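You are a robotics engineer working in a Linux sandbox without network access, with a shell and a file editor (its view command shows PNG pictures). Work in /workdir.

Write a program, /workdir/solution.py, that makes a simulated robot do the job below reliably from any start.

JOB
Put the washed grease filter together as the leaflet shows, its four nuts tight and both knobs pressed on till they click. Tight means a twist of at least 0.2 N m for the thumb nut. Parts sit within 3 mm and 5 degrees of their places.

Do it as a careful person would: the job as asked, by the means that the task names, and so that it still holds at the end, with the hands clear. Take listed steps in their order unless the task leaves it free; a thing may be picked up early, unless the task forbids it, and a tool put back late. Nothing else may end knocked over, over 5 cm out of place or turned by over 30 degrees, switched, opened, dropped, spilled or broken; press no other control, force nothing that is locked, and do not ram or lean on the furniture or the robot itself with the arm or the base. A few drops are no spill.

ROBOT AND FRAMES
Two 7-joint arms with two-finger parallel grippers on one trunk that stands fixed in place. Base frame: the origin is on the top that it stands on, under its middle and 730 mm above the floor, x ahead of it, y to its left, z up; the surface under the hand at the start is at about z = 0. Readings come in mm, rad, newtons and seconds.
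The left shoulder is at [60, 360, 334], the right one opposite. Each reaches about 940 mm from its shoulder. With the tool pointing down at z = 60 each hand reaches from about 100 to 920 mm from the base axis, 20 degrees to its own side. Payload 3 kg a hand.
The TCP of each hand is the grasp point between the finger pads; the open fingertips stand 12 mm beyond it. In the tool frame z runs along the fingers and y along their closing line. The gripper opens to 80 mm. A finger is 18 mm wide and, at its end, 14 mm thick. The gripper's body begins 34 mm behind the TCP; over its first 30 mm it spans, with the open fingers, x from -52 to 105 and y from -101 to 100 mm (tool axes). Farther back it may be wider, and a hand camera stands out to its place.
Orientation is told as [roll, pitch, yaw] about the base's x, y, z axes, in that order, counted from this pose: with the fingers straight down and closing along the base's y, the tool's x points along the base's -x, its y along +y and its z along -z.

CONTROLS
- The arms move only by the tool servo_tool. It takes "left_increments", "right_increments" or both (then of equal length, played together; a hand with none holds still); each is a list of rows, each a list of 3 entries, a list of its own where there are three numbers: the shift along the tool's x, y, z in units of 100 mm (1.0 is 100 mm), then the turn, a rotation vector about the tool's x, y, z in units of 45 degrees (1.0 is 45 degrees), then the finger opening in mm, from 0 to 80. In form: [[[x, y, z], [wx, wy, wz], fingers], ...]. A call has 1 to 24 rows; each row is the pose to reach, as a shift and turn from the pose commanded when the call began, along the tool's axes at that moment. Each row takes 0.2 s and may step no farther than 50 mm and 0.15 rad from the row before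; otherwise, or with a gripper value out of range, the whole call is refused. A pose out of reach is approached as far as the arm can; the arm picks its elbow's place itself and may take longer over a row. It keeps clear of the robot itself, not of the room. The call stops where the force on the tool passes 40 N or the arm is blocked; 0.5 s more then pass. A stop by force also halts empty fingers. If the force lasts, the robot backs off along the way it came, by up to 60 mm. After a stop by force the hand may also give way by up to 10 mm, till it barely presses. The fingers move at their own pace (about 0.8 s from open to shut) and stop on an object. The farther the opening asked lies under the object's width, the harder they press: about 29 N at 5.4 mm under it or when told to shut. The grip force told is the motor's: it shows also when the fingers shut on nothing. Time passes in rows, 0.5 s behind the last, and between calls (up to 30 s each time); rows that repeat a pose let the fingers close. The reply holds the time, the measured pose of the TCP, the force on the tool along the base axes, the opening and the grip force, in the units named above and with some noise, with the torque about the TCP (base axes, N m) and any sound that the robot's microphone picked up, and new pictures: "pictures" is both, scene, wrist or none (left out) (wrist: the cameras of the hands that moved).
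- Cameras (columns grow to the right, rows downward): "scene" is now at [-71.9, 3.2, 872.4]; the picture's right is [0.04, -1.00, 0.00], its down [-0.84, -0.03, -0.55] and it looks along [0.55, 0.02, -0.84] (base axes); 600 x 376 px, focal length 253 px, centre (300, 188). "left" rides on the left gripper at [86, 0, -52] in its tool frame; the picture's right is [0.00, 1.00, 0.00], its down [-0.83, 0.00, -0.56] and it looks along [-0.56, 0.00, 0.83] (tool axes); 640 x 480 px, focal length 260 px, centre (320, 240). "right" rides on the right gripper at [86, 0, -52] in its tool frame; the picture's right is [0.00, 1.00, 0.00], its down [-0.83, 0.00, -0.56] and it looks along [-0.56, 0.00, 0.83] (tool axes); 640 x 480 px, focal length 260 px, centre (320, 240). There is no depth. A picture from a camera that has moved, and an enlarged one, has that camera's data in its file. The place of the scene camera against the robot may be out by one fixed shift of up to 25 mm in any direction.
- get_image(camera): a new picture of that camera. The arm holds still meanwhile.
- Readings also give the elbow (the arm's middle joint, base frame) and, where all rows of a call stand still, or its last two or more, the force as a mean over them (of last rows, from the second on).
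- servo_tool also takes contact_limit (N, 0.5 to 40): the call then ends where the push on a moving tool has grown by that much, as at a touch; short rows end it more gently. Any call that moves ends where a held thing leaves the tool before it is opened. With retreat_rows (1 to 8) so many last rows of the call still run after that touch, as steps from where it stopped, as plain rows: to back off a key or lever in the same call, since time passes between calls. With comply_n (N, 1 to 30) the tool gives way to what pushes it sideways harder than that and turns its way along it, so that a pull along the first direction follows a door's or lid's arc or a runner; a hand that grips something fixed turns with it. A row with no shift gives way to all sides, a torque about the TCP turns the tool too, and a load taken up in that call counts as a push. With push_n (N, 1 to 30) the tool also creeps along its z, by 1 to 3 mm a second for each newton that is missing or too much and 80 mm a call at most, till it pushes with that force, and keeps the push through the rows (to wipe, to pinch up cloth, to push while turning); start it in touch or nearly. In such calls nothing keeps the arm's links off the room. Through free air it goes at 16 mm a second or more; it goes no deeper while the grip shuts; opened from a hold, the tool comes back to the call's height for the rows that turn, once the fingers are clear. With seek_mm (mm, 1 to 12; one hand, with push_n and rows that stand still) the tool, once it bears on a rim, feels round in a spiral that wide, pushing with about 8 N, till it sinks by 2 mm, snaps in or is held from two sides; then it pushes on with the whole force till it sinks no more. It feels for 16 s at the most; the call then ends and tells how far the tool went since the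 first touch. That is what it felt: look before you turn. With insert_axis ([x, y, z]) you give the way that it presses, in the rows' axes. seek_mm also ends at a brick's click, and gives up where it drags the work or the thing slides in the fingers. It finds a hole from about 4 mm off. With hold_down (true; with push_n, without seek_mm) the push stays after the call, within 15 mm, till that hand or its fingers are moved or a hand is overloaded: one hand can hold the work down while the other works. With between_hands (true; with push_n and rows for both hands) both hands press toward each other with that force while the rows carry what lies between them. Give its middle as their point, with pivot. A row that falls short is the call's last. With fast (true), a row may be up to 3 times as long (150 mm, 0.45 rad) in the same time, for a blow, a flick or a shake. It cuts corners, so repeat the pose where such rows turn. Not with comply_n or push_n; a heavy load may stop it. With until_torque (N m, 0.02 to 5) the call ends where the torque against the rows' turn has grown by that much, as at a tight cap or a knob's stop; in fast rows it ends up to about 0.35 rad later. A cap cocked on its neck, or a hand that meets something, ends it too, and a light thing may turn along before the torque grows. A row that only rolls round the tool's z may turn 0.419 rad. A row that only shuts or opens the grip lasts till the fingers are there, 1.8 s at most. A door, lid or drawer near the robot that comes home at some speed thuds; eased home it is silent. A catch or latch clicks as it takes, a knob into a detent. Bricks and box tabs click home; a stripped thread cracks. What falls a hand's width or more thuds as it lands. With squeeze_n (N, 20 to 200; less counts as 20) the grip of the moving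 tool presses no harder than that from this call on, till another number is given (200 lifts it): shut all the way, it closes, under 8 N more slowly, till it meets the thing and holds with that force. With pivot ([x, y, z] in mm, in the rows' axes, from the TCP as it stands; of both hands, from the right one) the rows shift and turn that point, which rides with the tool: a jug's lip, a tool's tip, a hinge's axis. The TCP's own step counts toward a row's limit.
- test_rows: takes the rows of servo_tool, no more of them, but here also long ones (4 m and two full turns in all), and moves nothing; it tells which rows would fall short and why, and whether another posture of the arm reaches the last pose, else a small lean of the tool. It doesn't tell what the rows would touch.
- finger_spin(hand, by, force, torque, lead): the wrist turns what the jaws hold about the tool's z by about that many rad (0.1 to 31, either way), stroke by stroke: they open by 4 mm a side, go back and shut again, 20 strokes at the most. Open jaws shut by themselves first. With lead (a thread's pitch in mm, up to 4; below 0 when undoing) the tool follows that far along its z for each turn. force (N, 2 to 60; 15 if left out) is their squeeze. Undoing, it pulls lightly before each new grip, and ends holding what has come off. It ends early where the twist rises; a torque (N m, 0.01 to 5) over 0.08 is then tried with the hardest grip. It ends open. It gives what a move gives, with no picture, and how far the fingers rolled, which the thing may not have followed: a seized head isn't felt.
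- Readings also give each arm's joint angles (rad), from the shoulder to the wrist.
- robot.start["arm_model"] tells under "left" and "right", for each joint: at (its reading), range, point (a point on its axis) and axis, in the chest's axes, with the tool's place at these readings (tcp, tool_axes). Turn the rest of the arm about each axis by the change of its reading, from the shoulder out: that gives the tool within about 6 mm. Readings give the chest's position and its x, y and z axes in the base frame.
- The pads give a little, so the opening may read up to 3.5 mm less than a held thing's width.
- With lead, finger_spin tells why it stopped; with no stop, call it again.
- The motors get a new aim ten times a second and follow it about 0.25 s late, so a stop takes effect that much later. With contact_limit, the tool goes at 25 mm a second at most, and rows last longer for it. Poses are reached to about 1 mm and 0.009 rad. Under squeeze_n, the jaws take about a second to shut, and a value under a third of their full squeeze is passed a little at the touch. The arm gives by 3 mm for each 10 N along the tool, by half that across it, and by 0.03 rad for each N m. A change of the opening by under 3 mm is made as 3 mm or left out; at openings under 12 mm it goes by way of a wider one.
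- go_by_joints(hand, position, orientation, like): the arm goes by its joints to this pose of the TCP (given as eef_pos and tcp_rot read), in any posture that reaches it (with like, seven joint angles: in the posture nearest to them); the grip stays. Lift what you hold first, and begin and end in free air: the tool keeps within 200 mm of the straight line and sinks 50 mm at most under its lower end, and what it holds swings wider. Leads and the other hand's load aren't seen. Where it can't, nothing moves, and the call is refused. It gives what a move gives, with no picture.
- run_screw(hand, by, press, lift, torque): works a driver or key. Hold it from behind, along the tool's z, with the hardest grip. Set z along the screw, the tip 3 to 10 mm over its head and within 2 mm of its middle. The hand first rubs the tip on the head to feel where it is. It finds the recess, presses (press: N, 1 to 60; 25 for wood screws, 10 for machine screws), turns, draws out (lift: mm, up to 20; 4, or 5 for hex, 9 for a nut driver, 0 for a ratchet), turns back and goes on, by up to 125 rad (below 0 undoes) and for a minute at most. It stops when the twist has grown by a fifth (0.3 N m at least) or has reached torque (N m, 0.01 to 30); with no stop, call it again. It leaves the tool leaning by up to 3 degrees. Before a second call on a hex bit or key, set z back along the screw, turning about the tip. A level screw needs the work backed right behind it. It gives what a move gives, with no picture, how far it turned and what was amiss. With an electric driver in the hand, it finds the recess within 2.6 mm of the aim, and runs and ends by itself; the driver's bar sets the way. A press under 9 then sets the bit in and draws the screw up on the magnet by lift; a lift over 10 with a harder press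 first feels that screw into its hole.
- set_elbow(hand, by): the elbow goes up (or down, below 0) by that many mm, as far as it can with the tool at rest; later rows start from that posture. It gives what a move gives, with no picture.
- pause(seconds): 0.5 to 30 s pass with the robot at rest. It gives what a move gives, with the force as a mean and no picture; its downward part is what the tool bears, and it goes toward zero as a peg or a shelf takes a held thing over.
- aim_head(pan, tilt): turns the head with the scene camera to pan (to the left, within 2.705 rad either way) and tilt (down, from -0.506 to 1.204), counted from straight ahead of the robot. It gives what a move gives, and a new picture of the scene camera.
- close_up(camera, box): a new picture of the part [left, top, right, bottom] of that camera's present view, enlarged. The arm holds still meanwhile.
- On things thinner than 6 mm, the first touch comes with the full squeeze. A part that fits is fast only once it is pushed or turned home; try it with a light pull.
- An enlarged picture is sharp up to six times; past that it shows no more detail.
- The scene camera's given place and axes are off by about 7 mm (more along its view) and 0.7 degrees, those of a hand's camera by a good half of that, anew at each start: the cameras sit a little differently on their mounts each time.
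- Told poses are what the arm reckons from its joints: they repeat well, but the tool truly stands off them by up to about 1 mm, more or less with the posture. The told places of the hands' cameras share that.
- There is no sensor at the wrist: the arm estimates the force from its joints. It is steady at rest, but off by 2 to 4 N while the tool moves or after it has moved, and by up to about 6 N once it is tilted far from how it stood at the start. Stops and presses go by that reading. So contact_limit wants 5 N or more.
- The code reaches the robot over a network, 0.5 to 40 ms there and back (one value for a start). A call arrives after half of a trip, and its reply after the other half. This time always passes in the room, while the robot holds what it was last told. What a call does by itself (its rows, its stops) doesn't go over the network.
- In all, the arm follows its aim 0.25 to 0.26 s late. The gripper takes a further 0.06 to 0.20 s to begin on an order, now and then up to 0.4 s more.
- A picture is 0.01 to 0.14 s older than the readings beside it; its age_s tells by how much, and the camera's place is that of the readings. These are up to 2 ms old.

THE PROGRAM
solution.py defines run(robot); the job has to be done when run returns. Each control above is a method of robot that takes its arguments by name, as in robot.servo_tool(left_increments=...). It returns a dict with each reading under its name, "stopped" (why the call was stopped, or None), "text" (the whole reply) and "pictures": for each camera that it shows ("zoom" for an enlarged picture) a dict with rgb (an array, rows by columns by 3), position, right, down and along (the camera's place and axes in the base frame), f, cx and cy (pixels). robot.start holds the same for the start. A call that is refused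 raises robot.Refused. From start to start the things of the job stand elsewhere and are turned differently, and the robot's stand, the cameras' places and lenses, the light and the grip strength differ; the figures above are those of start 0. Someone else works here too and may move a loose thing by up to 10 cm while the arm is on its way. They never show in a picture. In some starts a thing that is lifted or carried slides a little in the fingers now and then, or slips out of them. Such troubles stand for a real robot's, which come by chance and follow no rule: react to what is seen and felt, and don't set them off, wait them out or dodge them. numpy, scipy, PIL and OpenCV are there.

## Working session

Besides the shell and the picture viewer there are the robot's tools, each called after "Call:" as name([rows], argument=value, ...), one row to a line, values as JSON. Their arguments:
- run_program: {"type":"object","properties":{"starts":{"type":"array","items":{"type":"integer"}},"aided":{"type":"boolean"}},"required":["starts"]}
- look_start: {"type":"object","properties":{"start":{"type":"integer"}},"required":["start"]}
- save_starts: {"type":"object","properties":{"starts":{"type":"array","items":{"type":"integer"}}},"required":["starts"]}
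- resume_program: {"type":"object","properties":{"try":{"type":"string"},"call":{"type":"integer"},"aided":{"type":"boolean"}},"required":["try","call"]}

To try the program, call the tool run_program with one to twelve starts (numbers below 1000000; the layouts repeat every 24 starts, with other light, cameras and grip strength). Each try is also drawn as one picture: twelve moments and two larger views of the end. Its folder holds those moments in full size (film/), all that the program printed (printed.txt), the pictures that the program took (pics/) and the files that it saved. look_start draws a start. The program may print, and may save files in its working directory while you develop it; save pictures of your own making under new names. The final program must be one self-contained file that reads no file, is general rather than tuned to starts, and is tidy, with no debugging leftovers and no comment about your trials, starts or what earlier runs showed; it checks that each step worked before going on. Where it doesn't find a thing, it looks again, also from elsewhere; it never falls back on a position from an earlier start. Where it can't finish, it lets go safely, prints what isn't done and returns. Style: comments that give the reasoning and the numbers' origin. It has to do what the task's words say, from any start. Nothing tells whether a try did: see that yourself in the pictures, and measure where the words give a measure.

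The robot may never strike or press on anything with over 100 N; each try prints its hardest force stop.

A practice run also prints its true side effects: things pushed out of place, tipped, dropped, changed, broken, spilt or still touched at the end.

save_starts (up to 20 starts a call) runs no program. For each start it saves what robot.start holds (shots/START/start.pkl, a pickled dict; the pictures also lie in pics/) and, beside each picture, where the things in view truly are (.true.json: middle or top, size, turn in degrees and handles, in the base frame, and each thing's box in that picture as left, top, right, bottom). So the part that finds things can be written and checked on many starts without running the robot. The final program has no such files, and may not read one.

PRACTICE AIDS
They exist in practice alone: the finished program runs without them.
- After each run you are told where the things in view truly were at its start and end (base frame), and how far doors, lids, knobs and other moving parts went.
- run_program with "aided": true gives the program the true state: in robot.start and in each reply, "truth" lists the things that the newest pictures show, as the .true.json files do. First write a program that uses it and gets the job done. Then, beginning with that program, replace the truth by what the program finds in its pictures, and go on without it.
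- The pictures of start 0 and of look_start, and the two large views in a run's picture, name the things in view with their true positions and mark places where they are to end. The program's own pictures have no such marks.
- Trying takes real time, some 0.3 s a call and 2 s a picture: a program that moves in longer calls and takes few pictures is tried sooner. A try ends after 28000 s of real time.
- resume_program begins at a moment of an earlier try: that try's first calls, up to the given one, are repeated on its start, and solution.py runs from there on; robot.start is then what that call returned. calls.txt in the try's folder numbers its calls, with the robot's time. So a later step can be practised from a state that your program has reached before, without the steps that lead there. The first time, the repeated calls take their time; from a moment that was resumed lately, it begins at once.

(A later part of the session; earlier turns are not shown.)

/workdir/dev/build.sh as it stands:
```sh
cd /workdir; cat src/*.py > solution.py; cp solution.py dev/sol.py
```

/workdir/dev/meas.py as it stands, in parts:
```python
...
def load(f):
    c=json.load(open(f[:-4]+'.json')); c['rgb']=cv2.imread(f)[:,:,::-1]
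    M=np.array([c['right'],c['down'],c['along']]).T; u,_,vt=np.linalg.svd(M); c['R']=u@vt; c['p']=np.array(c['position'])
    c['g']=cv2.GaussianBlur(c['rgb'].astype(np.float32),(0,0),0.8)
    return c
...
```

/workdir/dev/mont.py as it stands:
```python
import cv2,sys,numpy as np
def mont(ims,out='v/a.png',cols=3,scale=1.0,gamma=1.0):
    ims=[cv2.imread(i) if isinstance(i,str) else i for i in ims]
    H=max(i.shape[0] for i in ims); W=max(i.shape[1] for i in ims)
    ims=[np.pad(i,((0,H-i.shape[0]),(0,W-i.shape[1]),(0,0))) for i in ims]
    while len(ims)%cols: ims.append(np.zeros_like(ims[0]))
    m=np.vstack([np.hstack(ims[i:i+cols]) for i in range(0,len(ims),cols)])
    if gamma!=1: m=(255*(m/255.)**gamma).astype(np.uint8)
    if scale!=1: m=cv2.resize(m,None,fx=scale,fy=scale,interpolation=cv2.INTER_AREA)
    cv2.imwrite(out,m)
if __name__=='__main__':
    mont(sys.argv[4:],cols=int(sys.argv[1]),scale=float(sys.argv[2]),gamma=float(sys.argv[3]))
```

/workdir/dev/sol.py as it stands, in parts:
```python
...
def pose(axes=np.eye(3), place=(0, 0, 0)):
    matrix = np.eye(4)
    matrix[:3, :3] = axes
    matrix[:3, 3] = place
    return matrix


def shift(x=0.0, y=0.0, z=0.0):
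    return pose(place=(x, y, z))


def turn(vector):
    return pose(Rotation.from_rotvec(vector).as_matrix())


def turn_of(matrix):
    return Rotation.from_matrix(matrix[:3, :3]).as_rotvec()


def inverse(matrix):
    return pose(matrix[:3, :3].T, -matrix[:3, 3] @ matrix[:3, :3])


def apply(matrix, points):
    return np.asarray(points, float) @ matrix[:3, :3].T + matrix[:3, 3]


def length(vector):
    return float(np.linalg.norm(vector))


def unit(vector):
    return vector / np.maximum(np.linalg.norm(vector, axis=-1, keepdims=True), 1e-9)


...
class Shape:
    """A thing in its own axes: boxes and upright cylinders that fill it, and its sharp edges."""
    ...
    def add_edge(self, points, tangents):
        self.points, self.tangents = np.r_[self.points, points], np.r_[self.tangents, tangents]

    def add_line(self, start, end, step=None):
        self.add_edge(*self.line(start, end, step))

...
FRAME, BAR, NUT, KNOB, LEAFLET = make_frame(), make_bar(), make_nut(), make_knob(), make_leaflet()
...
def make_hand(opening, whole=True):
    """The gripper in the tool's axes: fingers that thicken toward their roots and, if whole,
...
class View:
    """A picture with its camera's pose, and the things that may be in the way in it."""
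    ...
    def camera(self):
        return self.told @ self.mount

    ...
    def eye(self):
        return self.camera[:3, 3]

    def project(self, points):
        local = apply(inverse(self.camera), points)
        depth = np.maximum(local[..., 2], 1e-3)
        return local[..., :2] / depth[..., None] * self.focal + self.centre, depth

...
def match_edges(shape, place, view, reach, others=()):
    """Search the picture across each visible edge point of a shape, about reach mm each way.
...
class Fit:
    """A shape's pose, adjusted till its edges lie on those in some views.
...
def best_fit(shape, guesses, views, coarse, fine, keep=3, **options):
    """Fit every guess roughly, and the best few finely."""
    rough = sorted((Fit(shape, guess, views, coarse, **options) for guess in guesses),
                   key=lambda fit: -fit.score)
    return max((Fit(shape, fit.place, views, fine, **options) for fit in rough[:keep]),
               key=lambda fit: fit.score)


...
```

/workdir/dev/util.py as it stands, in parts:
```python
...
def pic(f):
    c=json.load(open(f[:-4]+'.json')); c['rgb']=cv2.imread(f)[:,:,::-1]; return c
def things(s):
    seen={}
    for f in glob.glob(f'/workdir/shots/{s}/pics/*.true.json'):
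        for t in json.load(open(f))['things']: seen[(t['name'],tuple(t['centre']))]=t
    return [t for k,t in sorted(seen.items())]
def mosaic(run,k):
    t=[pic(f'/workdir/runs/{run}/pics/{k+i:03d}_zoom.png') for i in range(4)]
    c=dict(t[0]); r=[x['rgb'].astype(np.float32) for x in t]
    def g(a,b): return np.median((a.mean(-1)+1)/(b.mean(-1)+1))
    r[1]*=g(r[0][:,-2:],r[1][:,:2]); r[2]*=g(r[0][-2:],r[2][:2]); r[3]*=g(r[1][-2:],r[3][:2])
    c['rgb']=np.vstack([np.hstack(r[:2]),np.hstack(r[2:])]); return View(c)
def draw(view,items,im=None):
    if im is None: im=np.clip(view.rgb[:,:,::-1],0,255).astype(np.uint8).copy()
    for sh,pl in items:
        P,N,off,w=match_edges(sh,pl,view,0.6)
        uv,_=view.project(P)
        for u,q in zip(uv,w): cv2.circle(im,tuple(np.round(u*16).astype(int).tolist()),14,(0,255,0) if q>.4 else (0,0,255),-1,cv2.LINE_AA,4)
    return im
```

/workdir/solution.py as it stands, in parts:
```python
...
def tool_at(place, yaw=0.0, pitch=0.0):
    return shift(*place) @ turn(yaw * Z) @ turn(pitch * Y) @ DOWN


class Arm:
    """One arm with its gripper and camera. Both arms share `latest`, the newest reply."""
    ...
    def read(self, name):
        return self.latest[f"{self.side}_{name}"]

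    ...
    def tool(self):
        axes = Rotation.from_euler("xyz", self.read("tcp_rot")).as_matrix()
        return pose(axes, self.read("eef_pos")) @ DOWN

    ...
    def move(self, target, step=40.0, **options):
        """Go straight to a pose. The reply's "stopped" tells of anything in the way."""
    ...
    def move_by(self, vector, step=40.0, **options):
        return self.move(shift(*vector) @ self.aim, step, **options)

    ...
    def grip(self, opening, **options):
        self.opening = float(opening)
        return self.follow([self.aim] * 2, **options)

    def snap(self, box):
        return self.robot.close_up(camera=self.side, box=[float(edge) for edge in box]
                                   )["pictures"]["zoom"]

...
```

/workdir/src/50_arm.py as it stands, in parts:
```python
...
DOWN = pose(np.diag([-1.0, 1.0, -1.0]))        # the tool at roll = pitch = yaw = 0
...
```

View /workdir/v/a.png

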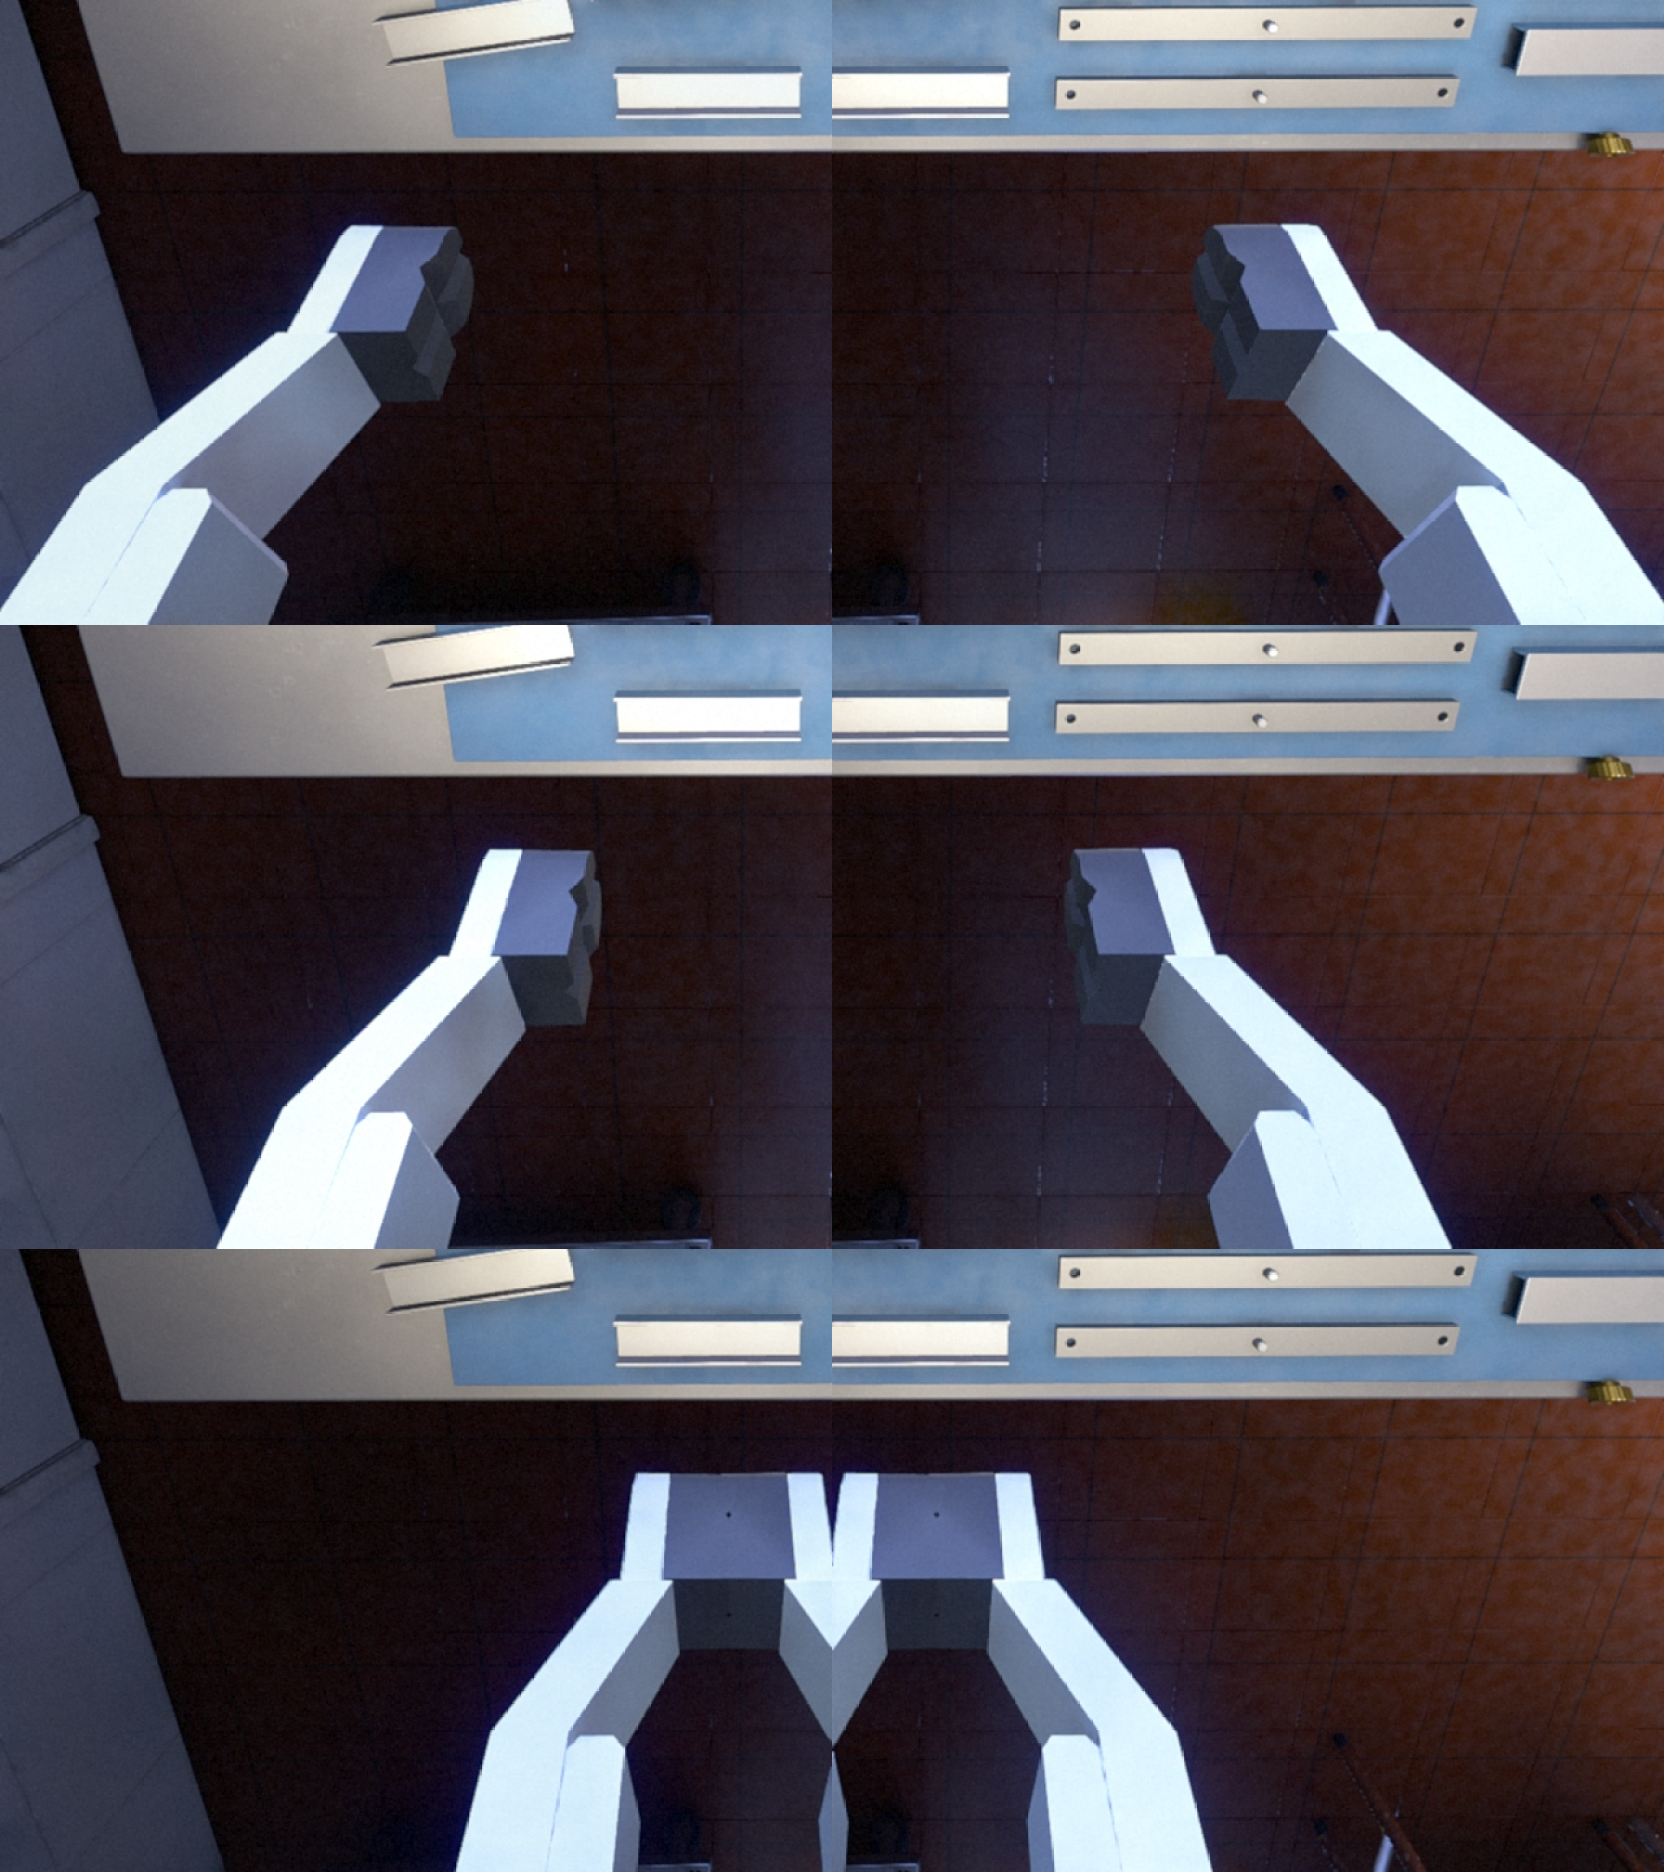

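View /workdir/v/b.png

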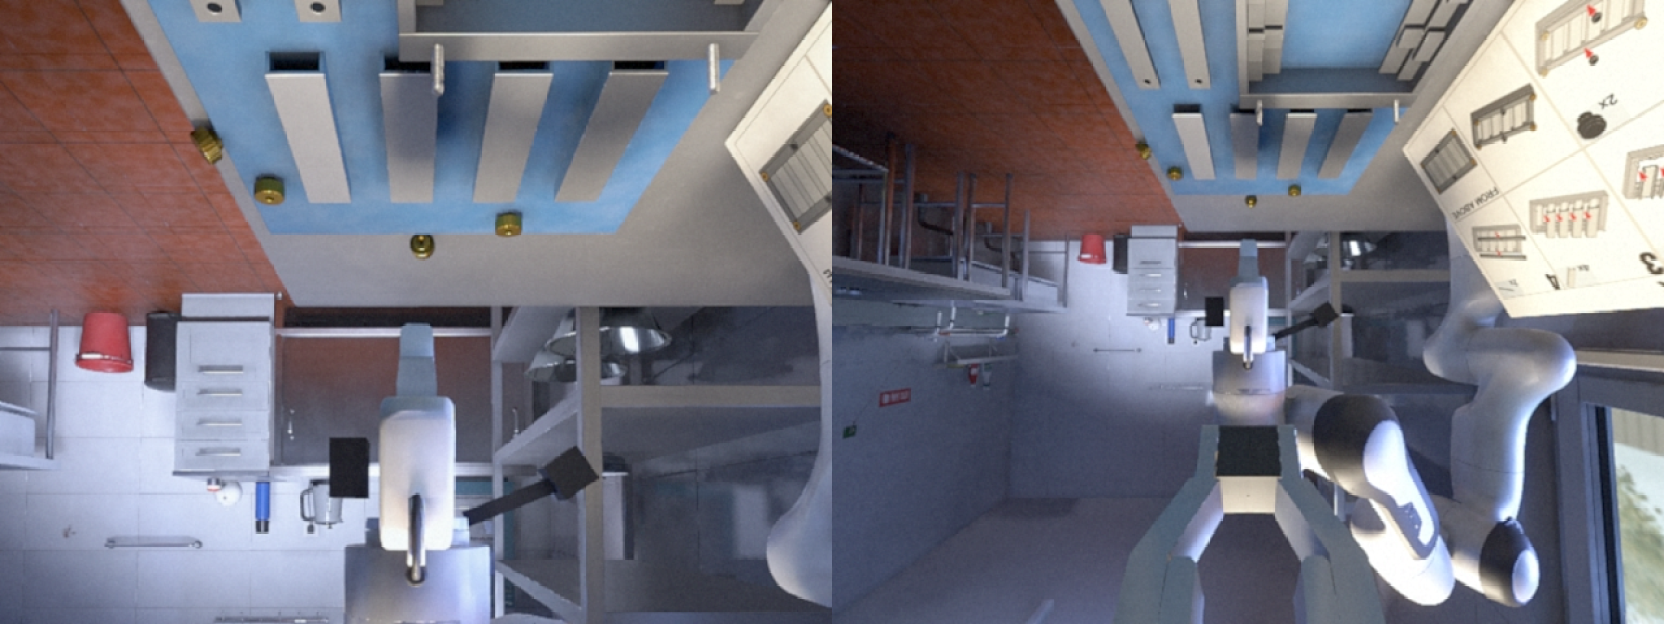

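```bash
cd /workdir && sh dev/build.sh && cd dev && cat > fing.py <<'E'
from util import *
import pickle
# told camera in the tool
rel=[]
for s in list(range(12))+list(range(24,36)):
    d=pickle.load(open(f'../shots/{s}/start.pkl','rb'))
    for h in ('left','right'):
        T=pose(Rotation.from_euler('xyz',d[h+'_tcp_rot']).as_matrix(),d[h+'_eef_pos'])@DOWN
        rel.append(inverse(T)@View(d['pictures'][h]).told)
np.set_printoptions(precision=4); print(np.mean(rel,0)); np.set_printoptions(precision=2)
HC=pose(Rotation.from_matrix(np.mean(rel,0)[:3,:3]).as_matrix(),np.mean(rel,0)[:3,3])
def inhand(p):
    v=View(p); v.told=HC; return v
px={ 'v1':[(345,232),(487,230),(636,229)],'v2':[(381,226),(521,226),(669,225)],'v4':[(288,331),(451,331),(622,331)],'v5':[(331,331),(492,331),(664,331)],
'v6':[(405,331),(567,331),(729,331)],'v7':[(275,333),(439,333),(609,333)],'v8':[(338,335),(500,335),(673,335)],'v9':[(84,487),(282,484),(492,483)],'v10':[(160,495),(358,497),(569,497)],
'v11':[(0,613),(221,613),(459,613)],'v12':[(211,499),(412,501),(626,499)],'v13':[(146,622),(372,622),(609,622)],'v14':[(380,403),(526,404),(679,404)],'v15':[(441,400),(585,400),(729,400)],'v16':[(264,538),(437,538),(636,520)]}
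vs=[inhand(pic(f'../runs/012_start8/pics/{k:03d}_zoom.png')) for k in (4,8,11)]
names=list(px)
def res(x):
    r=[x[:3]/3,x[3:6]/.007]
    for v,g,i in zip(vs,(80,40,0),range(3)):
        v.mount=shift(*x[:3])@turn(x[3:6]); P=x[6:].reshape(-1,3)*(1,-1,1)-(0,g/2,0)
        r.append((v.project(P)[0]-np.array([px[n][i] for n in names])/1.3).ravel()/1.5)
    P=dict(zip(names,x[6:].reshape(-1,3)))
    r.append(np.array([P['v5'][0]-9,P['v15'][0]+9,P['v2'][0]-9,P['v2'][2]-11.7,P['v6'][1],P['v15'][1],P['v6'][2]-P['v15'][2]])*3)
    return np.concatenate(r)
s=least_squares(res,np.r_[np.zeros(6),np.tile([9,10,-6.],len(names))]); print(s.x[:3],s.x[3:6]*1000,s.cost)
for n,p in zip(names,s.x[6:].reshape(-1,3)): print(n,p)
pickle.dump((HC,dict(zip(names,s.x[6:].reshape(-1,3)))),open('fing0.pkl','wb'))
E
python3 fing.py
```

```text
[[ -0.0002  -0.827   -0.5623  86.3569]
 [  1.      -0.0001  -0.0002   0.0055]
 [  0.0001  -0.5623   0.827  -52.0572]
 [  0.       0.       0.       1.    ]]
[ 1.21 -2.88  2.17] [  2.08 -12.23  11.39] 73.39389866267815
v1 [ 9.95 12.89 10.26]
v2 [ 9.06  8.69 11.66]
v4 [10.11 12.88 -4.09]
v5 [ 9.15  8.2  -3.59]
v6 [ 7.53 -0.   -2.69]
v7 [ 9.96 14.38 -4.24]
v8 [ 9.78  6.87 -4.43]
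v9 [ 12.25  23.09 -20.72]
v10 [ 11.26  15.65 -21.36]
v11 [ 11.6   23.39 -30.08]
v12 [ 11.94   9.98 -21.89]
v13 [ 11.19  10.35 -30.58]
v14 [-7.25  7.07 -4.2 ]
v15 [-9.22  0.02 -2.78]
v16 [  0.26  10.49 -20.71]
```

```bash
cd /workdir/dev && cat > fing2.py <<'E'
from util import *
import pickle
from scipy.sparse import lil_matrix
HC,V=pickle.load(open('fing0.pkl','rb'))
def inhand(v): v.told=HC; return v
groups=[]
for s in list(range(12))+list(range(24,36)):
    d=pickle.load(open(f'../shots/{s}/start.pkl','rb'))
    for h,k in (('right',3),('left',7)):
        g=[(inhand(View(d['pictures'][h])),80.)]
        if s<12: g.append((inhand(mosaic(f'008_start{s}',k)),0.))
        if s==8: g+=[(inhand(View(pic(f'../runs/012_start8/pics/{j:03d}_zoom.png'))),o) for j,o in zip((4,5,8,9,11,12) if h=='right' else (14,15,17,18,21,22),(80,80,40,40,0,0))]
        groups.append(g)
lines=[('v2','v5'),('v1','v4'),('v7','v9'),('v8','v10'),('v9','v11'),('v12','v13'),('v5','v6'),('v14','v15')]
L=np.array([[V[a],V[b]] for a,b in lines]+[[[9,11,11.7],[9,2,11.7]]])
L=L[:,:1]+(L[:,1:]-L[:,:1])*np.array([.1,.9])[None,:,None]
L0=L.copy()
def shape(L,gap):
    f=Shape('f',1.,HC[:3,3])
    for sd in (-1,1):
        for a,b in L: 
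            t=(np.arange(10)[:,None]+.5)/10
            A,B=[(p+(0,gap/2,0))*(1,sd,1) for p in (a,b)]
            f.add_edge(A+t*(B-A),np.tile(unit(B-A),(10,1)))
    return f
mounts=[]
for g in groups:
    v,o=g[0]; gs=[shift(*(HC[:3,0]*a+HC[:3,1]*b+HC[:3,2]*c)) for a in (-4,0,4) for b in (-4,0,4) for c in (-3,3)]
    f=best_fit(shape(L,o),gs,[v],(3,2,1.5),(1,.7,.5,.5),slack=(4,4,4,.01,.01,.01))
    mounts.append(inverse(HC)@inverse(f.place)@HC)
    print(round(f.support,2),end=' ')
M=np.array([np.r_[m[:3,3],turn_of(m)] for m in mounts])
for reach in (1,.6,.4,.3,.3):
    obs=[]
    for gi,g in enumerate(groups):
        for v,o in g:
            v.mount=shift(*M[gi,:3])@turn(M[gi,3:]); sh=shape(L,o)
            P,N,off,w=match_edges(sh,np.eye(4),v,reach)
            idx=np.array([np.argmin(np.linalg.norm(sh.points-p,axis=1)) for p in P])
            obs.append((gi,idx,P,N,off,w,v))
    n=len(groups)*6+L.size; A=[];b=[];W=[]
    for gi,idx,P,N,off,w,v in obs:
        J=np.zeros((len(P),n)); R=v.camera[:3,:3]; lp=(P-v.eye)@R; ln=N@R
        J[:,gi*6:gi*6+6]=-np.c_[ln,np.cross(lp,ln)]
        sd=np.where(idx<len(L)*10,-1,1); li=idx//10%len(L); t=(idx%10+.5)/10
        for r in range(len(P)):
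            c=len(groups)*6+li[r]*6; nn=N[r]*(1,sd[r],1); J[r,c:c+3]=nn*(1-t[r]); J[r,c+3:c+6]=nn*t[r]
        A.append(J);b.append(off);W.append(w/(1+(off/.15)**2)/.15**2)
    A,b,W=np.vstack(A),np.concatenate(b),np.concatenate(W)
    pr=np.r_[np.tile(1/np.array([2.5]*3+[.007]*3)**2,len(groups)),np.full(L.size,1/1.5**2)]
    cur=np.r_[M.ravel(),(L-L0).ravel()]
    st=np.linalg.solve((A.T*W)@A+np.diag(pr),(A.T*W)@b-pr*cur)
    M+=st[:M.size].reshape(M.shape); L+=st[M.size:].reshape(L.shape)
    print('\n',reach,np.median(np.abs(b)),M.mean(0)*[1,1,1,1e3,1e3,1e3],M.std(0)*[1,1,1,1e3,1e3,1e3])
print(L.reshape(-1,6)); print(M[16:18]*[1,1,1,1e3,1e3,1e3])
pickle.dump((L,M),open('fing1.pkl','wb'))
fl=pickle.load(open('fl.pkl','rb'))
for s in range(12):
    out=[]
    for j,k in enumerate((3,7)):
        v=mosaic(f'008_start{s}',k); m=M[2*s+j]; v.mount=shift(*m[:3])@turn(m[3:])
        f=Fit(FRAME,fl[s][0][j],[v],(5,4,3,2,1.5,1,1),slack=(10,10,10,.05,.05,.1))
        tr=[x['centre'] for x in things(s) if 'frame' in x['name']][0]
        out.append(np.r_[f.middle-(tr[0],tr[1],40),f.place[:2,2]*1e3,f.support])
    print(s,*out)
v,o=groups[16][2]; v2,_=groups[16][6]
mont([draw(v,[(shape(L,o),np.eye(4))]),draw(v2,[(shape(L,0),np.eye(4))])],out='../v/a.png',cols=2,scale=1.4)
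E
python3 fing2.py
```

```text
0.89 0.88 0.88 0.89 0.86 0.89 0.89 0.89 0.87 0.82 0.88 0.9 0.87 0.88 0.83 0.85 0.88 0.52 0.84 0.87 0.85 0.9 0.9 0.88 0.9 0.88 0.86 0.89 0.91 0.86 0.84 0.89 0.88 0.88 0.87 0.87 0.88 0.9 0.88 0.85 0.87 0.84 0.89 0.87 0.9 0.87 0.83 0.87 
 1 0.09412774720816154 [ 0.11 -0.18  0.95  0.43  0.77  0.31] [2.25 2.13 3.39 3.9  4.22 4.16]

 0.6 0.05006995753315446 [ 0.12 -0.19  0.93  0.43  0.65  0.32] [2.24 2.11 3.39 4.19 4.32 4.19]

 0.4 0.03898777397681371 [ 0.12 -0.2   0.9   0.43  0.63  0.32] [2.24 2.1  3.38 4.24 4.34 4.21]

 0.3 0.037746734749174636 [ 0.13 -0.21  0.87  0.43  0.59  0.33] [2.24 2.09 3.38 4.26 4.33 4.2 ]

 0.3 0.03751941427792536 [ 0.13 -0.21  0.85  0.43  0.58  0.32] [2.24 2.09 3.38 4.3  4.32 4.19]
[[  9.93   8.12  10.16  10.31   8.07  -2.03]
 [ 10.41  12.88   8.83  10.51  12.96  -2.65]
 [ 10.65  14.06  -6.53  11.76  21.51 -19.5 ]
 [ 10.28   6.7   -6.69  11.49  14.28 -19.91]
 [ 11.92  23.5  -21.66  11.93  23.55 -29.15]
 [ 11.85  10.13 -22.76  11.68  10.13 -29.72]
 [  9.85   7.27  -6.04   9.54   0.66  -5.84]
 [ -8.23   6.32  -5.73  -8.31   0.62  -5.53]
 [  8.64  10.02  10.15   7.74   2.98  10.71]]
[[ 0.01 -2.72 -0.49 -2.92  0.21  2.59]
 [ 4.31  3.29  6.08 -4.27  7.15  6.12]]
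0 [ 0.44  0.54 -1.28  0.53  2.04  0.71] [ 2.15 -0.7  -2.06 -3.65  1.87  0.73]
1 [-0.72 -0.68 -0.3   2.07  4.94  0.72] [ 0.11 -1.56 -2.02 -0.39  0.64  0.74]
2 [-1.    0.64 -0.26  1.67  2.    0.71] [-0.7  -0.23 -1.47  1.29 -4.29  0.77]
3 [ 0.27  0.59 -2.46 -0.52 -3.19  0.75] [ -1.05  -1.48  -4.58 -22.25   3.47   0.49]
4 [ 0.07  0.65 -2.3  -1.99  0.57  0.76] [ 0.42 -0.46 -1.22 -1.73  3.93  0.68]
5 [ 1.06 -0.34 -1.37  0.88  1.77  0.76] [ -0.7    5.99  -0.94  -0.05 -14.42   0.44]
6 [-0.38  0.41 -1.05  1.38  1.45  0.75] [  6.14   0.66   1.95  22.19 -23.12   0.33]
7 [  1.38   3.54   2.98   9.03 -78.31   0.41] [-1.52  0.5  -2.92  2.31 -0.61  0.75]
8 [ 0.29  0.12 -2.26  1.67 -1.33  0.73] [ -8.35   2.59  16.46   1.71 -13.15   0.28]
9 [-4.15 -1.67  0.98  2.98 12.46  0.33] [-0.43 -0.18 -2.88 -0.2  -2.95  0.77]
10 [-0.37  0.58 -2.09  1.85 -1.46  0.71] [ 0.85 -0.42 -1.8  -0.12 -3.13  0.77]
11 [ 2.08  1.27 -0.2  -4.87  0.24  0.73] [ 0.35 -0.67 -2.14  0.42 -3.55  0.76]
```

View /workdir/v/a.png

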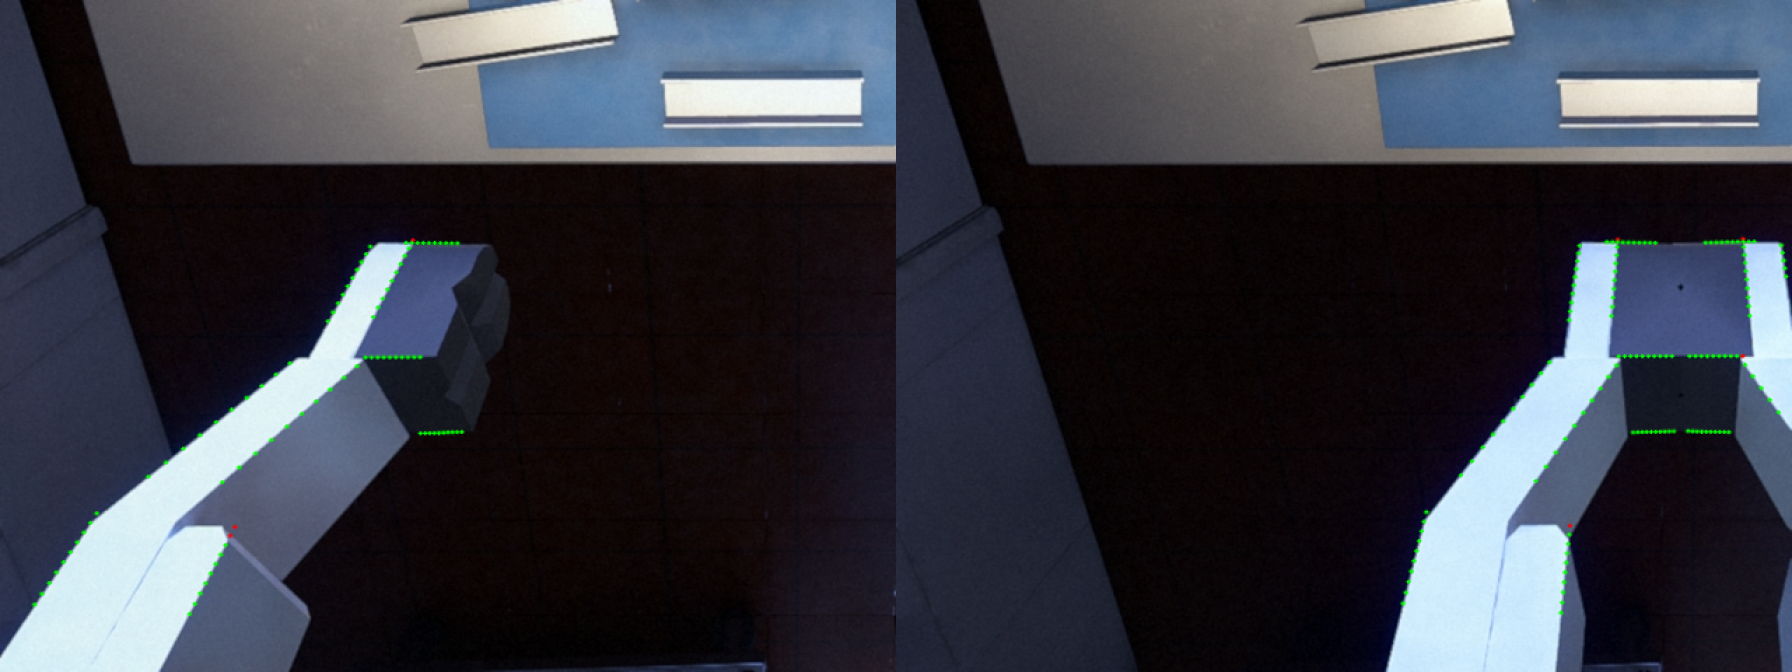

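```bash
cd /workdir && cat dev/exp1.py; for r in 009 010; do cat runs/${r}_start8/calls.txt | cut -c1-110 | head -30; ls runs/${r}_start8/pics | grep png | tr '\n' ' '; done
```

```text
def run(robot):
    np.set_printoptions(precision=2,suppress=True,linewidth=160)
    latest=dict(robot.start); L=Arm(robot,'left',latest); R=Arm(robot,'right',latest)
    F=[t for t in robot.start['truth'] if t['name']=='filter frame'][0] if isinstance(robot.start['truth'],list) else None
    print(type(robot.start['truth']), str(robot.start['truth'])[:300])
    c=np.array(F['centre'],float); G=shift(c[0],c[1],8)@turn(np.pi/2*Z)
    L.move(tool_at((400,520,330)))
    r=robot.test_rows(**R.rows([tool_at((266,-386,200)),tool_at((266,-386,14)),tool_at((200,-386,14)),tool_at((900,-386,14))])); print({k:v for k,v in r.items() if k in('text','stopped')},r.keys())
    r=robot.test_rows(**R.rows([tool_at((466,-386,200))])); print(r['text'])
    R.opening=0.
    for yaw in (-1.2,0.,1.5,3.):
        T=tool_at((c[0],c[1],215),yaw); R.move(T); print(yaw,R.read('joint angles'),R.error(T))
        v=R.look(apply(G,FRAME.points)); f=Fit(FRAME,G,[v],(6,5,4,3,2,1.5,1,1,.7,.5)); print(f.middle,turn_of(f.place@inverse(G))*1000,f.support)
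    rng=np.random.default_rng(0)
    for k in range(6):
        T=tool_at((c[0]+rng.uniform(-80,80),c[1]+rng.uniform(-140,140),110),rng.uniform(-.5,2))
        for j in range(4):
            R.move(T); o=inverse(T)@R.tool; print(k,j,o[:3,3],turn_of(o)*1000)
        R.call('pause',seconds=1);o=inverse(T)@R.tool; print(k,'p',o[:3,3],turn_of(o)*1000)
        T=shift(z=-20)@T; R.move(T,contact_limit=8);o=inverse(T)@R.tool; print(k,'d',o[:3,3],turn_of(o)*1000,R.read('wrist_force'))
1 3.3 s servo_tool
2 3.3 s test_rows
3 3.4 s test_rows
4 6.0 s servo_tool
5 6.0 s close_up
6 8.8 s servo_tool
7 8.8 s close_up
8 12.1 s servo_tool
9 12.1 s close_up
10 15.3 s servo_tool
11 15.3 s close_up
12 20.4 s servo_tool
13 22.3 s servo_tool
14 23.0 s servo_tool
15 23.7 s servo_tool
16 24.4 s servo_tool
17 26.0 s pause
18 27.3 s servo_tool
19 31.6 s servo_tool
20 32.3 s servo_tool
21 33.1 s servo_tool
22 33.8 s servo_tool
23 35.3 s pause
24 36.7 s servo_tool
25 38.8 s servo_tool
26 39.5 s servo_tool
27 40.2 s servo_tool
28 41.0 s servo_tool
29 42.5 s pause
30 43.9 s servo_tool
000_left.png 000_right.png 000_scene.png 006_zoom.png 008_zoom.png 011_zoom.png 013_zoom.png 1 2.5 s servo_tool
2 3.3 s servo_tool
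3 4.0 s servo_tool
4 4.7 s servo_tool
5 5.5 s servo_tool
6 6.2 s servo_tool
7 6.9 s servo_tool
8 7.6 s servo_tool
9 8.4 s servo_tool
10 9.1 s servo_tool
11 9.8 s servo_tool
12 10.5 s servo_tool
13 11.3 s servo_tool
14 12.0 s servo_tool
15 12.7 s servo_tool
16 13.4 s servo_tool
17 14.2 s servo_tool
18 14.9 s servo_tool
19 15.6 s servo_tool
20 16.4 s servo_tool
21 17.1 s servo_tool
22 17.8 s servo_tool
23 18.5 s servo_tool
24 19.3 s servo_tool
25 21.8 s servo_tool
26 24.3 s servo_tool
27 26.8 s servo_tool
28 27.6 s servo_tool
29 28.3 s servo_tool
30 29.0 s servo_tool
000_left.png 000_right.png 000_scene.png 
```

```bash
cd /workdir && cat > dev/exp4.py <<'E'
def run(robot):
    import pickle
    latest=dict(robot.start); L=Arm(robot,'left',latest); R=Arm(robot,'right',latest)
    F=[t for t in robot.start['truth'] if t['name']=='filter frame'][0]; c=np.array(F['centre'],float)
    out=[]
    L.move(tool_at((400,520,330))); R.move(tool_at((400,-520,330)))
    for A in (R,L):
        A.move(tool_at((520,A.sign*330,410),0,.3))
        for o in (30,80):
            A.grip(o)
            for b in ([0,240,320,480],[320,240,640,480]) if o==80 else ([160,240,480,480],): out.append((A.side,'f',A.gap,A.tool,A.snap(b)))
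        p=(c[0]+74,c[1]+A.sign*60,100)
        for yaw in np.array([-1.57,0,1.57,3.14])*-A.sign:
            A.move(tool_at(p,yaw)); out.append((A.side,'y',A.gap,A.tool,A.snap([0,0,640,480])))
        A.grip(10)
        T=tool_at((c[0],c[1],40),np.pi*-A.sign); A.move(shift(z=60)@T); A.move(T)
        r=A.move_by((0,0,-30),2.,contact_limit=8); print(A.side,A.tool[2,3],A.read('wrist_force'),r['stopped'][:60])
        A.move_by((0,0,100)); A.move(tool_at((400,A.sign*520,330)))
    pickle.dump((c,F['yaw'],out),open('cal.pkl','wb'))
E
cat src/*.py dev/exp4.py > solution.py
```

```text
(no output)
```

Call:
run_program(starts=[1,2,5], aided=true)

```text
start 1: the program ran to its end; ended at 75 s after 44 calls; force stops 0; side effects: none; picture: runs/013_start1/film.png
truly, at the start (base frame, mm): filter frame middle [437.0, 18.0, 37.0], turned 90.0 degrees; short baffle middle [622.0, -429.0, 16.0], turned 3.0 degrees; short baffle middle [590.0, -212.0, 16.0], turned 135.0 degrees; short baffle middle [498.0, -240.0, 16.0], turned -180.0 degrees; short baffle middle [432.0, -240.0, 16.0], turned -180.0 degrees; short baffle middle [351.0, -277.0, 16.0], turned 174.0 degrees; long baffle middle [595.0, 290.0, 16.0], turned -180.0 degrees; long baffle middle [525.0, 290.0, 16.0], turned -180.0 degrees; long baffle middle [455.0, 290.0, 16.0], turned -180.0 degrees; long baffle middle [385.0, 289.0, 16.0], turned -180.0 degrees; clamp bar middle [632.0, 19.0, 18.0], turned 90.0 degrees; clamp bar middle [576.0, 18.0, 18.0], turned 90.0 degrees; lifting knob middle [461.0, -349.0, 20.0], turned -44.0 degrees; lifting knob middle [427.0, -419.0, 20.0], turned -34.0 degrees; thumb nut middle [395.0, 466.0, 16.0], turned 117.0 degrees; thumb nut middle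 [659.0, 286.0, 16.0], turned -155.0 degrees
truly, at the end (base frame, mm): filter frame middle [437.0, 18.0, 37.0], turned 90.0 degrees; short baffle middle [622.0, -429.0, 16.0], turned 3.0 degrees; short baffle middle [590.0, -212.0, 16.0], turned 135.0 degrees; short baffle middle [498.0, -240.0, 16.0], turned -180.0 degrees; short baffle middle [432.0, -240.0, 16.0], turned -180.0 degrees; short baffle middle [351.0, -277.0, 16.0], turned 174.0 degrees; long baffle middle [595.0, 290.0, 16.0], turned -180.0 degrees; long baffle middle [525.0, 290.0, 16.0], turned -180.0 degrees; long baffle middle [455.0, 290.0, 16.0], turned -180.0 degrees; long baffle middle [385.0, 289.0, 16.0], turned -180.0 degrees; clamp bar middle [632.0, 19.0, 18.0], turned 90.0 degrees; clamp bar middle [576.0, 18.0, 18.0], turned 90.0 degrees; lifting knob middle [461.0, -349.0, 20.0], turned -44.0 degrees; lifting knob middle [427.0, -419.0, 20.0], turned -34.0 degrees; thumb nut middle [659.0, 286.0, 16.0], turned -155.0 degrees; thumb nut middle [648.0, 432.0, 16.0], turned 83.0 degrees
right 20.2 [0.6, -1.1, 0.4] stopped in row 14 (right hand): the force on the tool change
left 20.7 [-0.6, 0.2, 0.2] stopped in row 13 (left hand): the force on the tool changed

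start 2: the program ran to its end; ended at 75 s after 44 calls; force stops 0; side effects: none; picture: runs/013_start2/film.png
truly, at the start (base frame, mm): filter frame middle [440.0, 10.0, 37.0], turned 90.0 degrees; short baffle middle [632.0, -248.0, 16.0], turned 180.0 degrees; short baffle middle [580.0, -407.0, 16.0], turned -120.0 degrees; short baffle middle [500.0, -248.0, 16.0], turned -180.0 degrees; short baffle middle [434.0, -248.0, 16.0], turned 180.0 degrees; short baffle middle [368.0, -248.0, 16.0], turned 180.0 degrees; long baffle middle [600.0, 282.0, 16.0], turned 180.0 degrees; long baffle middle [530.0, 282.0, 16.0], turned 180.0 degrees; long baffle middle [460.0, 282.0, 16.0], turned 180.0 degrees; long baffle middle [349.0, 373.0, 16.0], turned 139.0 degrees; clamp bar middle [635.0, 10.0, 18.0], turned 90.0 degrees; clamp bar middle [579.0, 10.0, 18.0], turned 90.0 degrees; lifting knob middle [350.0, -354.0, 20.0], turned -174.0 degrees; lifting knob middle [413.0, -348.0, 20.0], turned -152.0 degrees; thumb nut middle [579.0, 402.0, 16.0], turned 144.0 degrees; thumb nut middle [458.0, 459.0, 16.0], turned 101.0 degrees
truly, at the end (base frame, mm): filter frame middle [440.0, 10.0, 37.0], turned 90.0 degrees; short baffle middle [632.0, -248.0, 16.0], turned 180.0 degrees; short baffle middle [580.0, -407.0, 16.0], turned -120.0 degrees; short baffle middle [500.0, -248.0, 16.0], turned -180.0 degrees; short baffle middle [434.0, -248.0, 16.0], turned 180.0 degrees; short baffle middle [368.0, -248.0, 16.0], turned 180.0 degrees; long baffle middle [600.0, 282.0, 16.0], turned 180.0 degrees; long baffle middle [530.0, 282.0, 16.0], turned 180.0 degrees; long baffle middle [460.0, 282.0, 16.0], turned 180.0 degrees; long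 baffle middle [349.0, 373.0, 16.0], turned 139.0 degrees; clamp bar middle [635.0, 10.0, 18.0], turned 90.0 degrees; clamp bar middle [579.0, 10.0, 18.0], turned 90.0 degrees; lifting knob middle [350.0, -354.0, 20.0], turned -174.0 degrees; lifting knob middle [413.0, -348.0, 20.0], turned -152.0 degrees; thumb nut middle [579.0, 402.0, 16.0], turned 144.0 degrees; thumb nut middle [458.0, 459.0, 16.0], turned 101.0 degrees
right 20.4 [0.2, 0.8, -1.0] stopped in row 13 (right hand): the force on the tool change
left 20.6 [-1.3, 0.7, -0.1] stopped in row 13 (left hand): the force on the tool changed

start 5: the program ran to its end; ended at 75 s after 44 calls; force stops 0; side effects: none; picture: runs/013_start5/film.png
truly, at the start (base frame, mm): filter frame middle [445.0, 29.0, 37.0], turned 90.0 degrees; short baffle middle [637.0, -229.0, 16.0], turned 180.0 degrees; short baffle middle [571.0, -229.0, 16.0], turned 180.0 degrees; short baffle middle [505.0, -229.0, 16.0], turned 180.0 degrees; short baffle middle [439.0, -229.0, 16.0], turned 180.0 degrees; short baffle middle [357.0, -382.0, 16.0], turned -45.0 degrees; long baffle middle [606.0, 301.0, 16.0], turned 180.0 degrees; long baffle middle [536.0, 301.0, 16.0], turned 180.0 degrees; long baffle middle [466.0, 301.0, 16.0], turned 180.0 degrees; long baffle middle [396.0, 302.0, 16.0], turned 180.0 degrees; clamp bar middle [640.0, 29.0, 18.0], turned 90.0 degrees; clamp bar middle [584.0, 29.0, 18.0], turned 90.0 degrees; lifting knob middle [486.0, -399.0, 20.0], turned -170.0 degrees; lifting knob middle [647.0, -373.0, 20.0], turned -100.0 degrees; thumb nut middle [495.0, 434.0, 16.0], turned -177.0 degrees; thumb nut middle [666.0, 380.0, 16.0], turned 15.0 degrees
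truly, at the end (base frame, mm): filter frame middle [445.0, 29.0, 37.0], turned 90.0 degrees; short baffle middle [637.0, -229.0, 16.0], turned 180.0 degrees; short baffle middle [571.0, -229.0, 16.0], turned 180.0 degrees; short baffle middle [505.0, -229.0, 16.0], turned 180.0 degrees; short baffle middle [439.0, -229.0, 16.0], turned 180.0 degrees; short baffle middle [357.0, -382.0, 16.0], turned -45.0 degrees; long baffle middle [606.0, 301.0, 16.0], turned 180.0 degrees; long baffle middle [536.0, 301.0, 16.0], turned 180.0 degrees; long baffle middle [466.0, 301.0, 16.0], turned 180.0 degrees; long baffle middle [396.0, 302.0, 16.0], turned 180.0 degrees; clamp bar middle [640.0, 29.0, 18.0], turned 90.0 degrees; clamp bar middle [584.0, 29.0, 18.0], turned 90.0 degrees; lifting knob middle [486.0, -399.0, 20.0], turned -170.0 degrees; lifting knob middle [647.0, -373.0, 20.0], turned -100.0 degrees; thumb nut middle [495.0, 434.0, 16.0], turned -177.0 degrees; thumb nut middle [666.0, 380.0, 16.0], turned 15.0 degrees
right 20.4 [-0.9, -1.0, 1.1] stopped in row 14 (right hand): the force on the tool change
left 20.2 [-2.1, 0.0, 2.2] stopped in row 13 (left hand): the force on the tool changed
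```

```bash
cd /workdir/dev && cat > fing3.py <<'E'
from util import *
import pickle
HC,_=pickle.load(open('fing0.pkl','rb')); L,_=pickle.load(open('fing1.pkl','rb'))
def shape(L,gap):
    f=Shape('f',1.,HC[:3,3])
    for sd in (-1,1):
        for a,b in L: f.add_line(*[(p+(0,gap/2,0))*(1,sd,1) for p in (a,b)],length(b-a)/10)
    return f
ims=[]
for s in (1,2,5):
    c,yaw,out=pickle.load(open(f'../runs/013_start{s}/cal.pkl','rb'))
    for side in ('right','left'):
        o=[x for x in out if x[0]==side]
        vs=[View(x[4]) for x in o if x[1]=='f' and x[2]>70]
        for v in vs: v.told=HC
        gs=[shift(*(HC[:3,0]*a+HC[:3,1]*b+HC[:3,2]*d)) for a in (-4,0,4) for b in (-4,0,4) for d in (-3,3)]
        f=best_fit(shape(L,80),gs,vs,(3,2,1.5),(1,.7,.5,.3,.3),slack=(4,4,4,.01,.01,.01)); m=inverse(HC)@inverse(f.place)@HC
        print(s,side,round(f.support,2),m[:3,3],turn_of(m)*1e3)
        G=shift(c[0],c[1],8)@turn(np.radians(yaw)*Z); E=[];Ts=[]
        for x in o:
            if x[1]=='y':
                v=View(x[4],m,[(make_hand(80,False),x[3])]); f=Fit(FRAME,G,[v],(3,2,1.5,1,1,.7,.5,.5),slack=(5,5,5,.03,.03,.03))
                p=apply(inverse(G),[x[3][0,3],x[3][1,3],40]); d=apply(f.place,p)-apply(G,p); r=turn_of(f.place@inverse(G))*1e3
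                E.append(np.r_[d,r]); Ts.append(x[3][:3,:3]); print('    ',d,r,round(f.support,2))
                if s==1: ims.append(draw(v,[(FRAME,f.place)]))
        A=np.vstack([np.c_[np.eye(2),T[:2,:2]] for T in Ts]); E=np.array(E)
        a=np.linalg.lstsq(A,E[:,:2].ravel(),rcond=None)[0]; b=np.linalg.lstsq(A,E[:,3:5].ravel(),rcond=None)[0]
        print('  tool-frame error xy',a[2:],'z',E[:,2].mean().round(2),'rot',b[2:],'base',a[:2],b[:2])
mont(ims[:4],out='../v/a.png',cols=2,scale=1.2)
E
python3 fing3.py
```

```text
1 right 0.82 [ 1.34  3.78 -5.92] [9.97 0.83 1.82]
     [-0.6  -0.23 -0.16] [ 7.72 -2.38  1.64] 0.66
     [ 0.15 -0.   -1.81] [-11.57  14.05  -5.43] 0.66
     [ 0.08  0.59 -0.92] [-2.67  0.09  2.36] 0.64
     [-0.92  0.18 -0.81] [ 2.32 -2.84  0.1 ] 0.65
  tool-frame error xy [-0.47 -0.21] z -0.92 rot [2.83 6.83] base [-0.32  0.13] [-1.04  2.23]
1 left 0.9 [1.81 1.29 0.32] [ 6.18  4.18 -1.4 ]
     [-0.47 -0.17 -0.43] [-3.13 -1.4   6.01] 0.58
     [ 0.1  -0.92 -1.84] [-5.5  11.24  4.24] 0.67
     [-0.54 -1.69 -1.28] [5.13 2.2  6.32] 0.56
     [-0.92 -0.59 -0.7 ] [-0.76 -3.27  3.63] 0.56
  tool-frame error xy [-0.64 -0.1 ] z -1.06 rot [2.09 5.69] base [-0.46 -0.84] [-1.07  2.2 ]
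2 right 0.86 [1.13 1.95 4.68] [-3.38 -1.35 -8.04]
     [-0.74  0.84  0.14] [ 9.01 -4.4  -2.83] 0.58
     [-0.3   0.38 -0.22] [ 1.57 -8.26  3.17] 0.57
     [-0.06  0.35 -0.43] [-2.92 -0.43 -5.76] 0.59
     [-0.56  0.17 -0.8 ] [ 3.82 -5.52 -6.55] 0.61
  tool-frame error xy [ 0.06 -0.12] z -0.33 rot [-0.43  2.3 ] base [-0.41  0.44] [ 2.87 -4.65]
2 left 0.86 [-0.34  0.77  1.43] [ 1.57 -1.81  6.47]
     [ 0.47  0.01 -0.04] [-5.85 -0.43  5.44] 0.6
     [ 0.46 -0.25 -1.52] [ 9.56 16.88 13.66] 0.67
     [ 0.51 -0.2  -0.62] [10.77 -2.4   6.71] 0.61
     [-0.22 -0.03 -1.53] [-0.08 -5.43  6.48] 0.61
  tool-frame error xy [-0.22 -0.05] z -0.93 rot [-2.91  9.73] base [ 0.3  -0.12] [3.59 2.15]
5 right 0.88 [ 1.29 -2.77 -0.79] [1.95 1.59 6.5 ]
     [ 0.5  -0.14  0.01] [ 3.42 -3.1  -5.38] 0.59
     [ 1.24  0.27 -1.38] [ 4.53  7.11 -1.13] 0.65
     [ 0.72  1.13 -0.53] [-3.99 -2.84 -3.77] 0.61
     [-0.66  0.66 -1.89] [-0.6  -0.12 -3.18] 0.59
  tool-frame error xy [-0.79 -0.16] z -0.95 rot [-1.36  3.67] base [0.45 0.48] [0.84 0.27]
5 left 0.88 [-2.45  0.38 -1.86] [ 5.54 -5.86 -0.92]
     [ 0.59  0.4  -0.66] [-4.28  0.16 -0.8 ] 0.59
     [ 1.26 -0.32 -1.88] [ 8.11 12.47  4.78] 0.72
     [ 0.3  -0.55 -1.54] [ 1.63 -2.03 -0.08] 0.61
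     [-0.79 -0.04 -2.45] [-2.78  1.06  1.41] 0.59
  tool-frame error xy [-0.75 -0.14] z -1.63 rot [-3.27  4.34] base [ 0.34 -0.13] [0.67 2.92]
```

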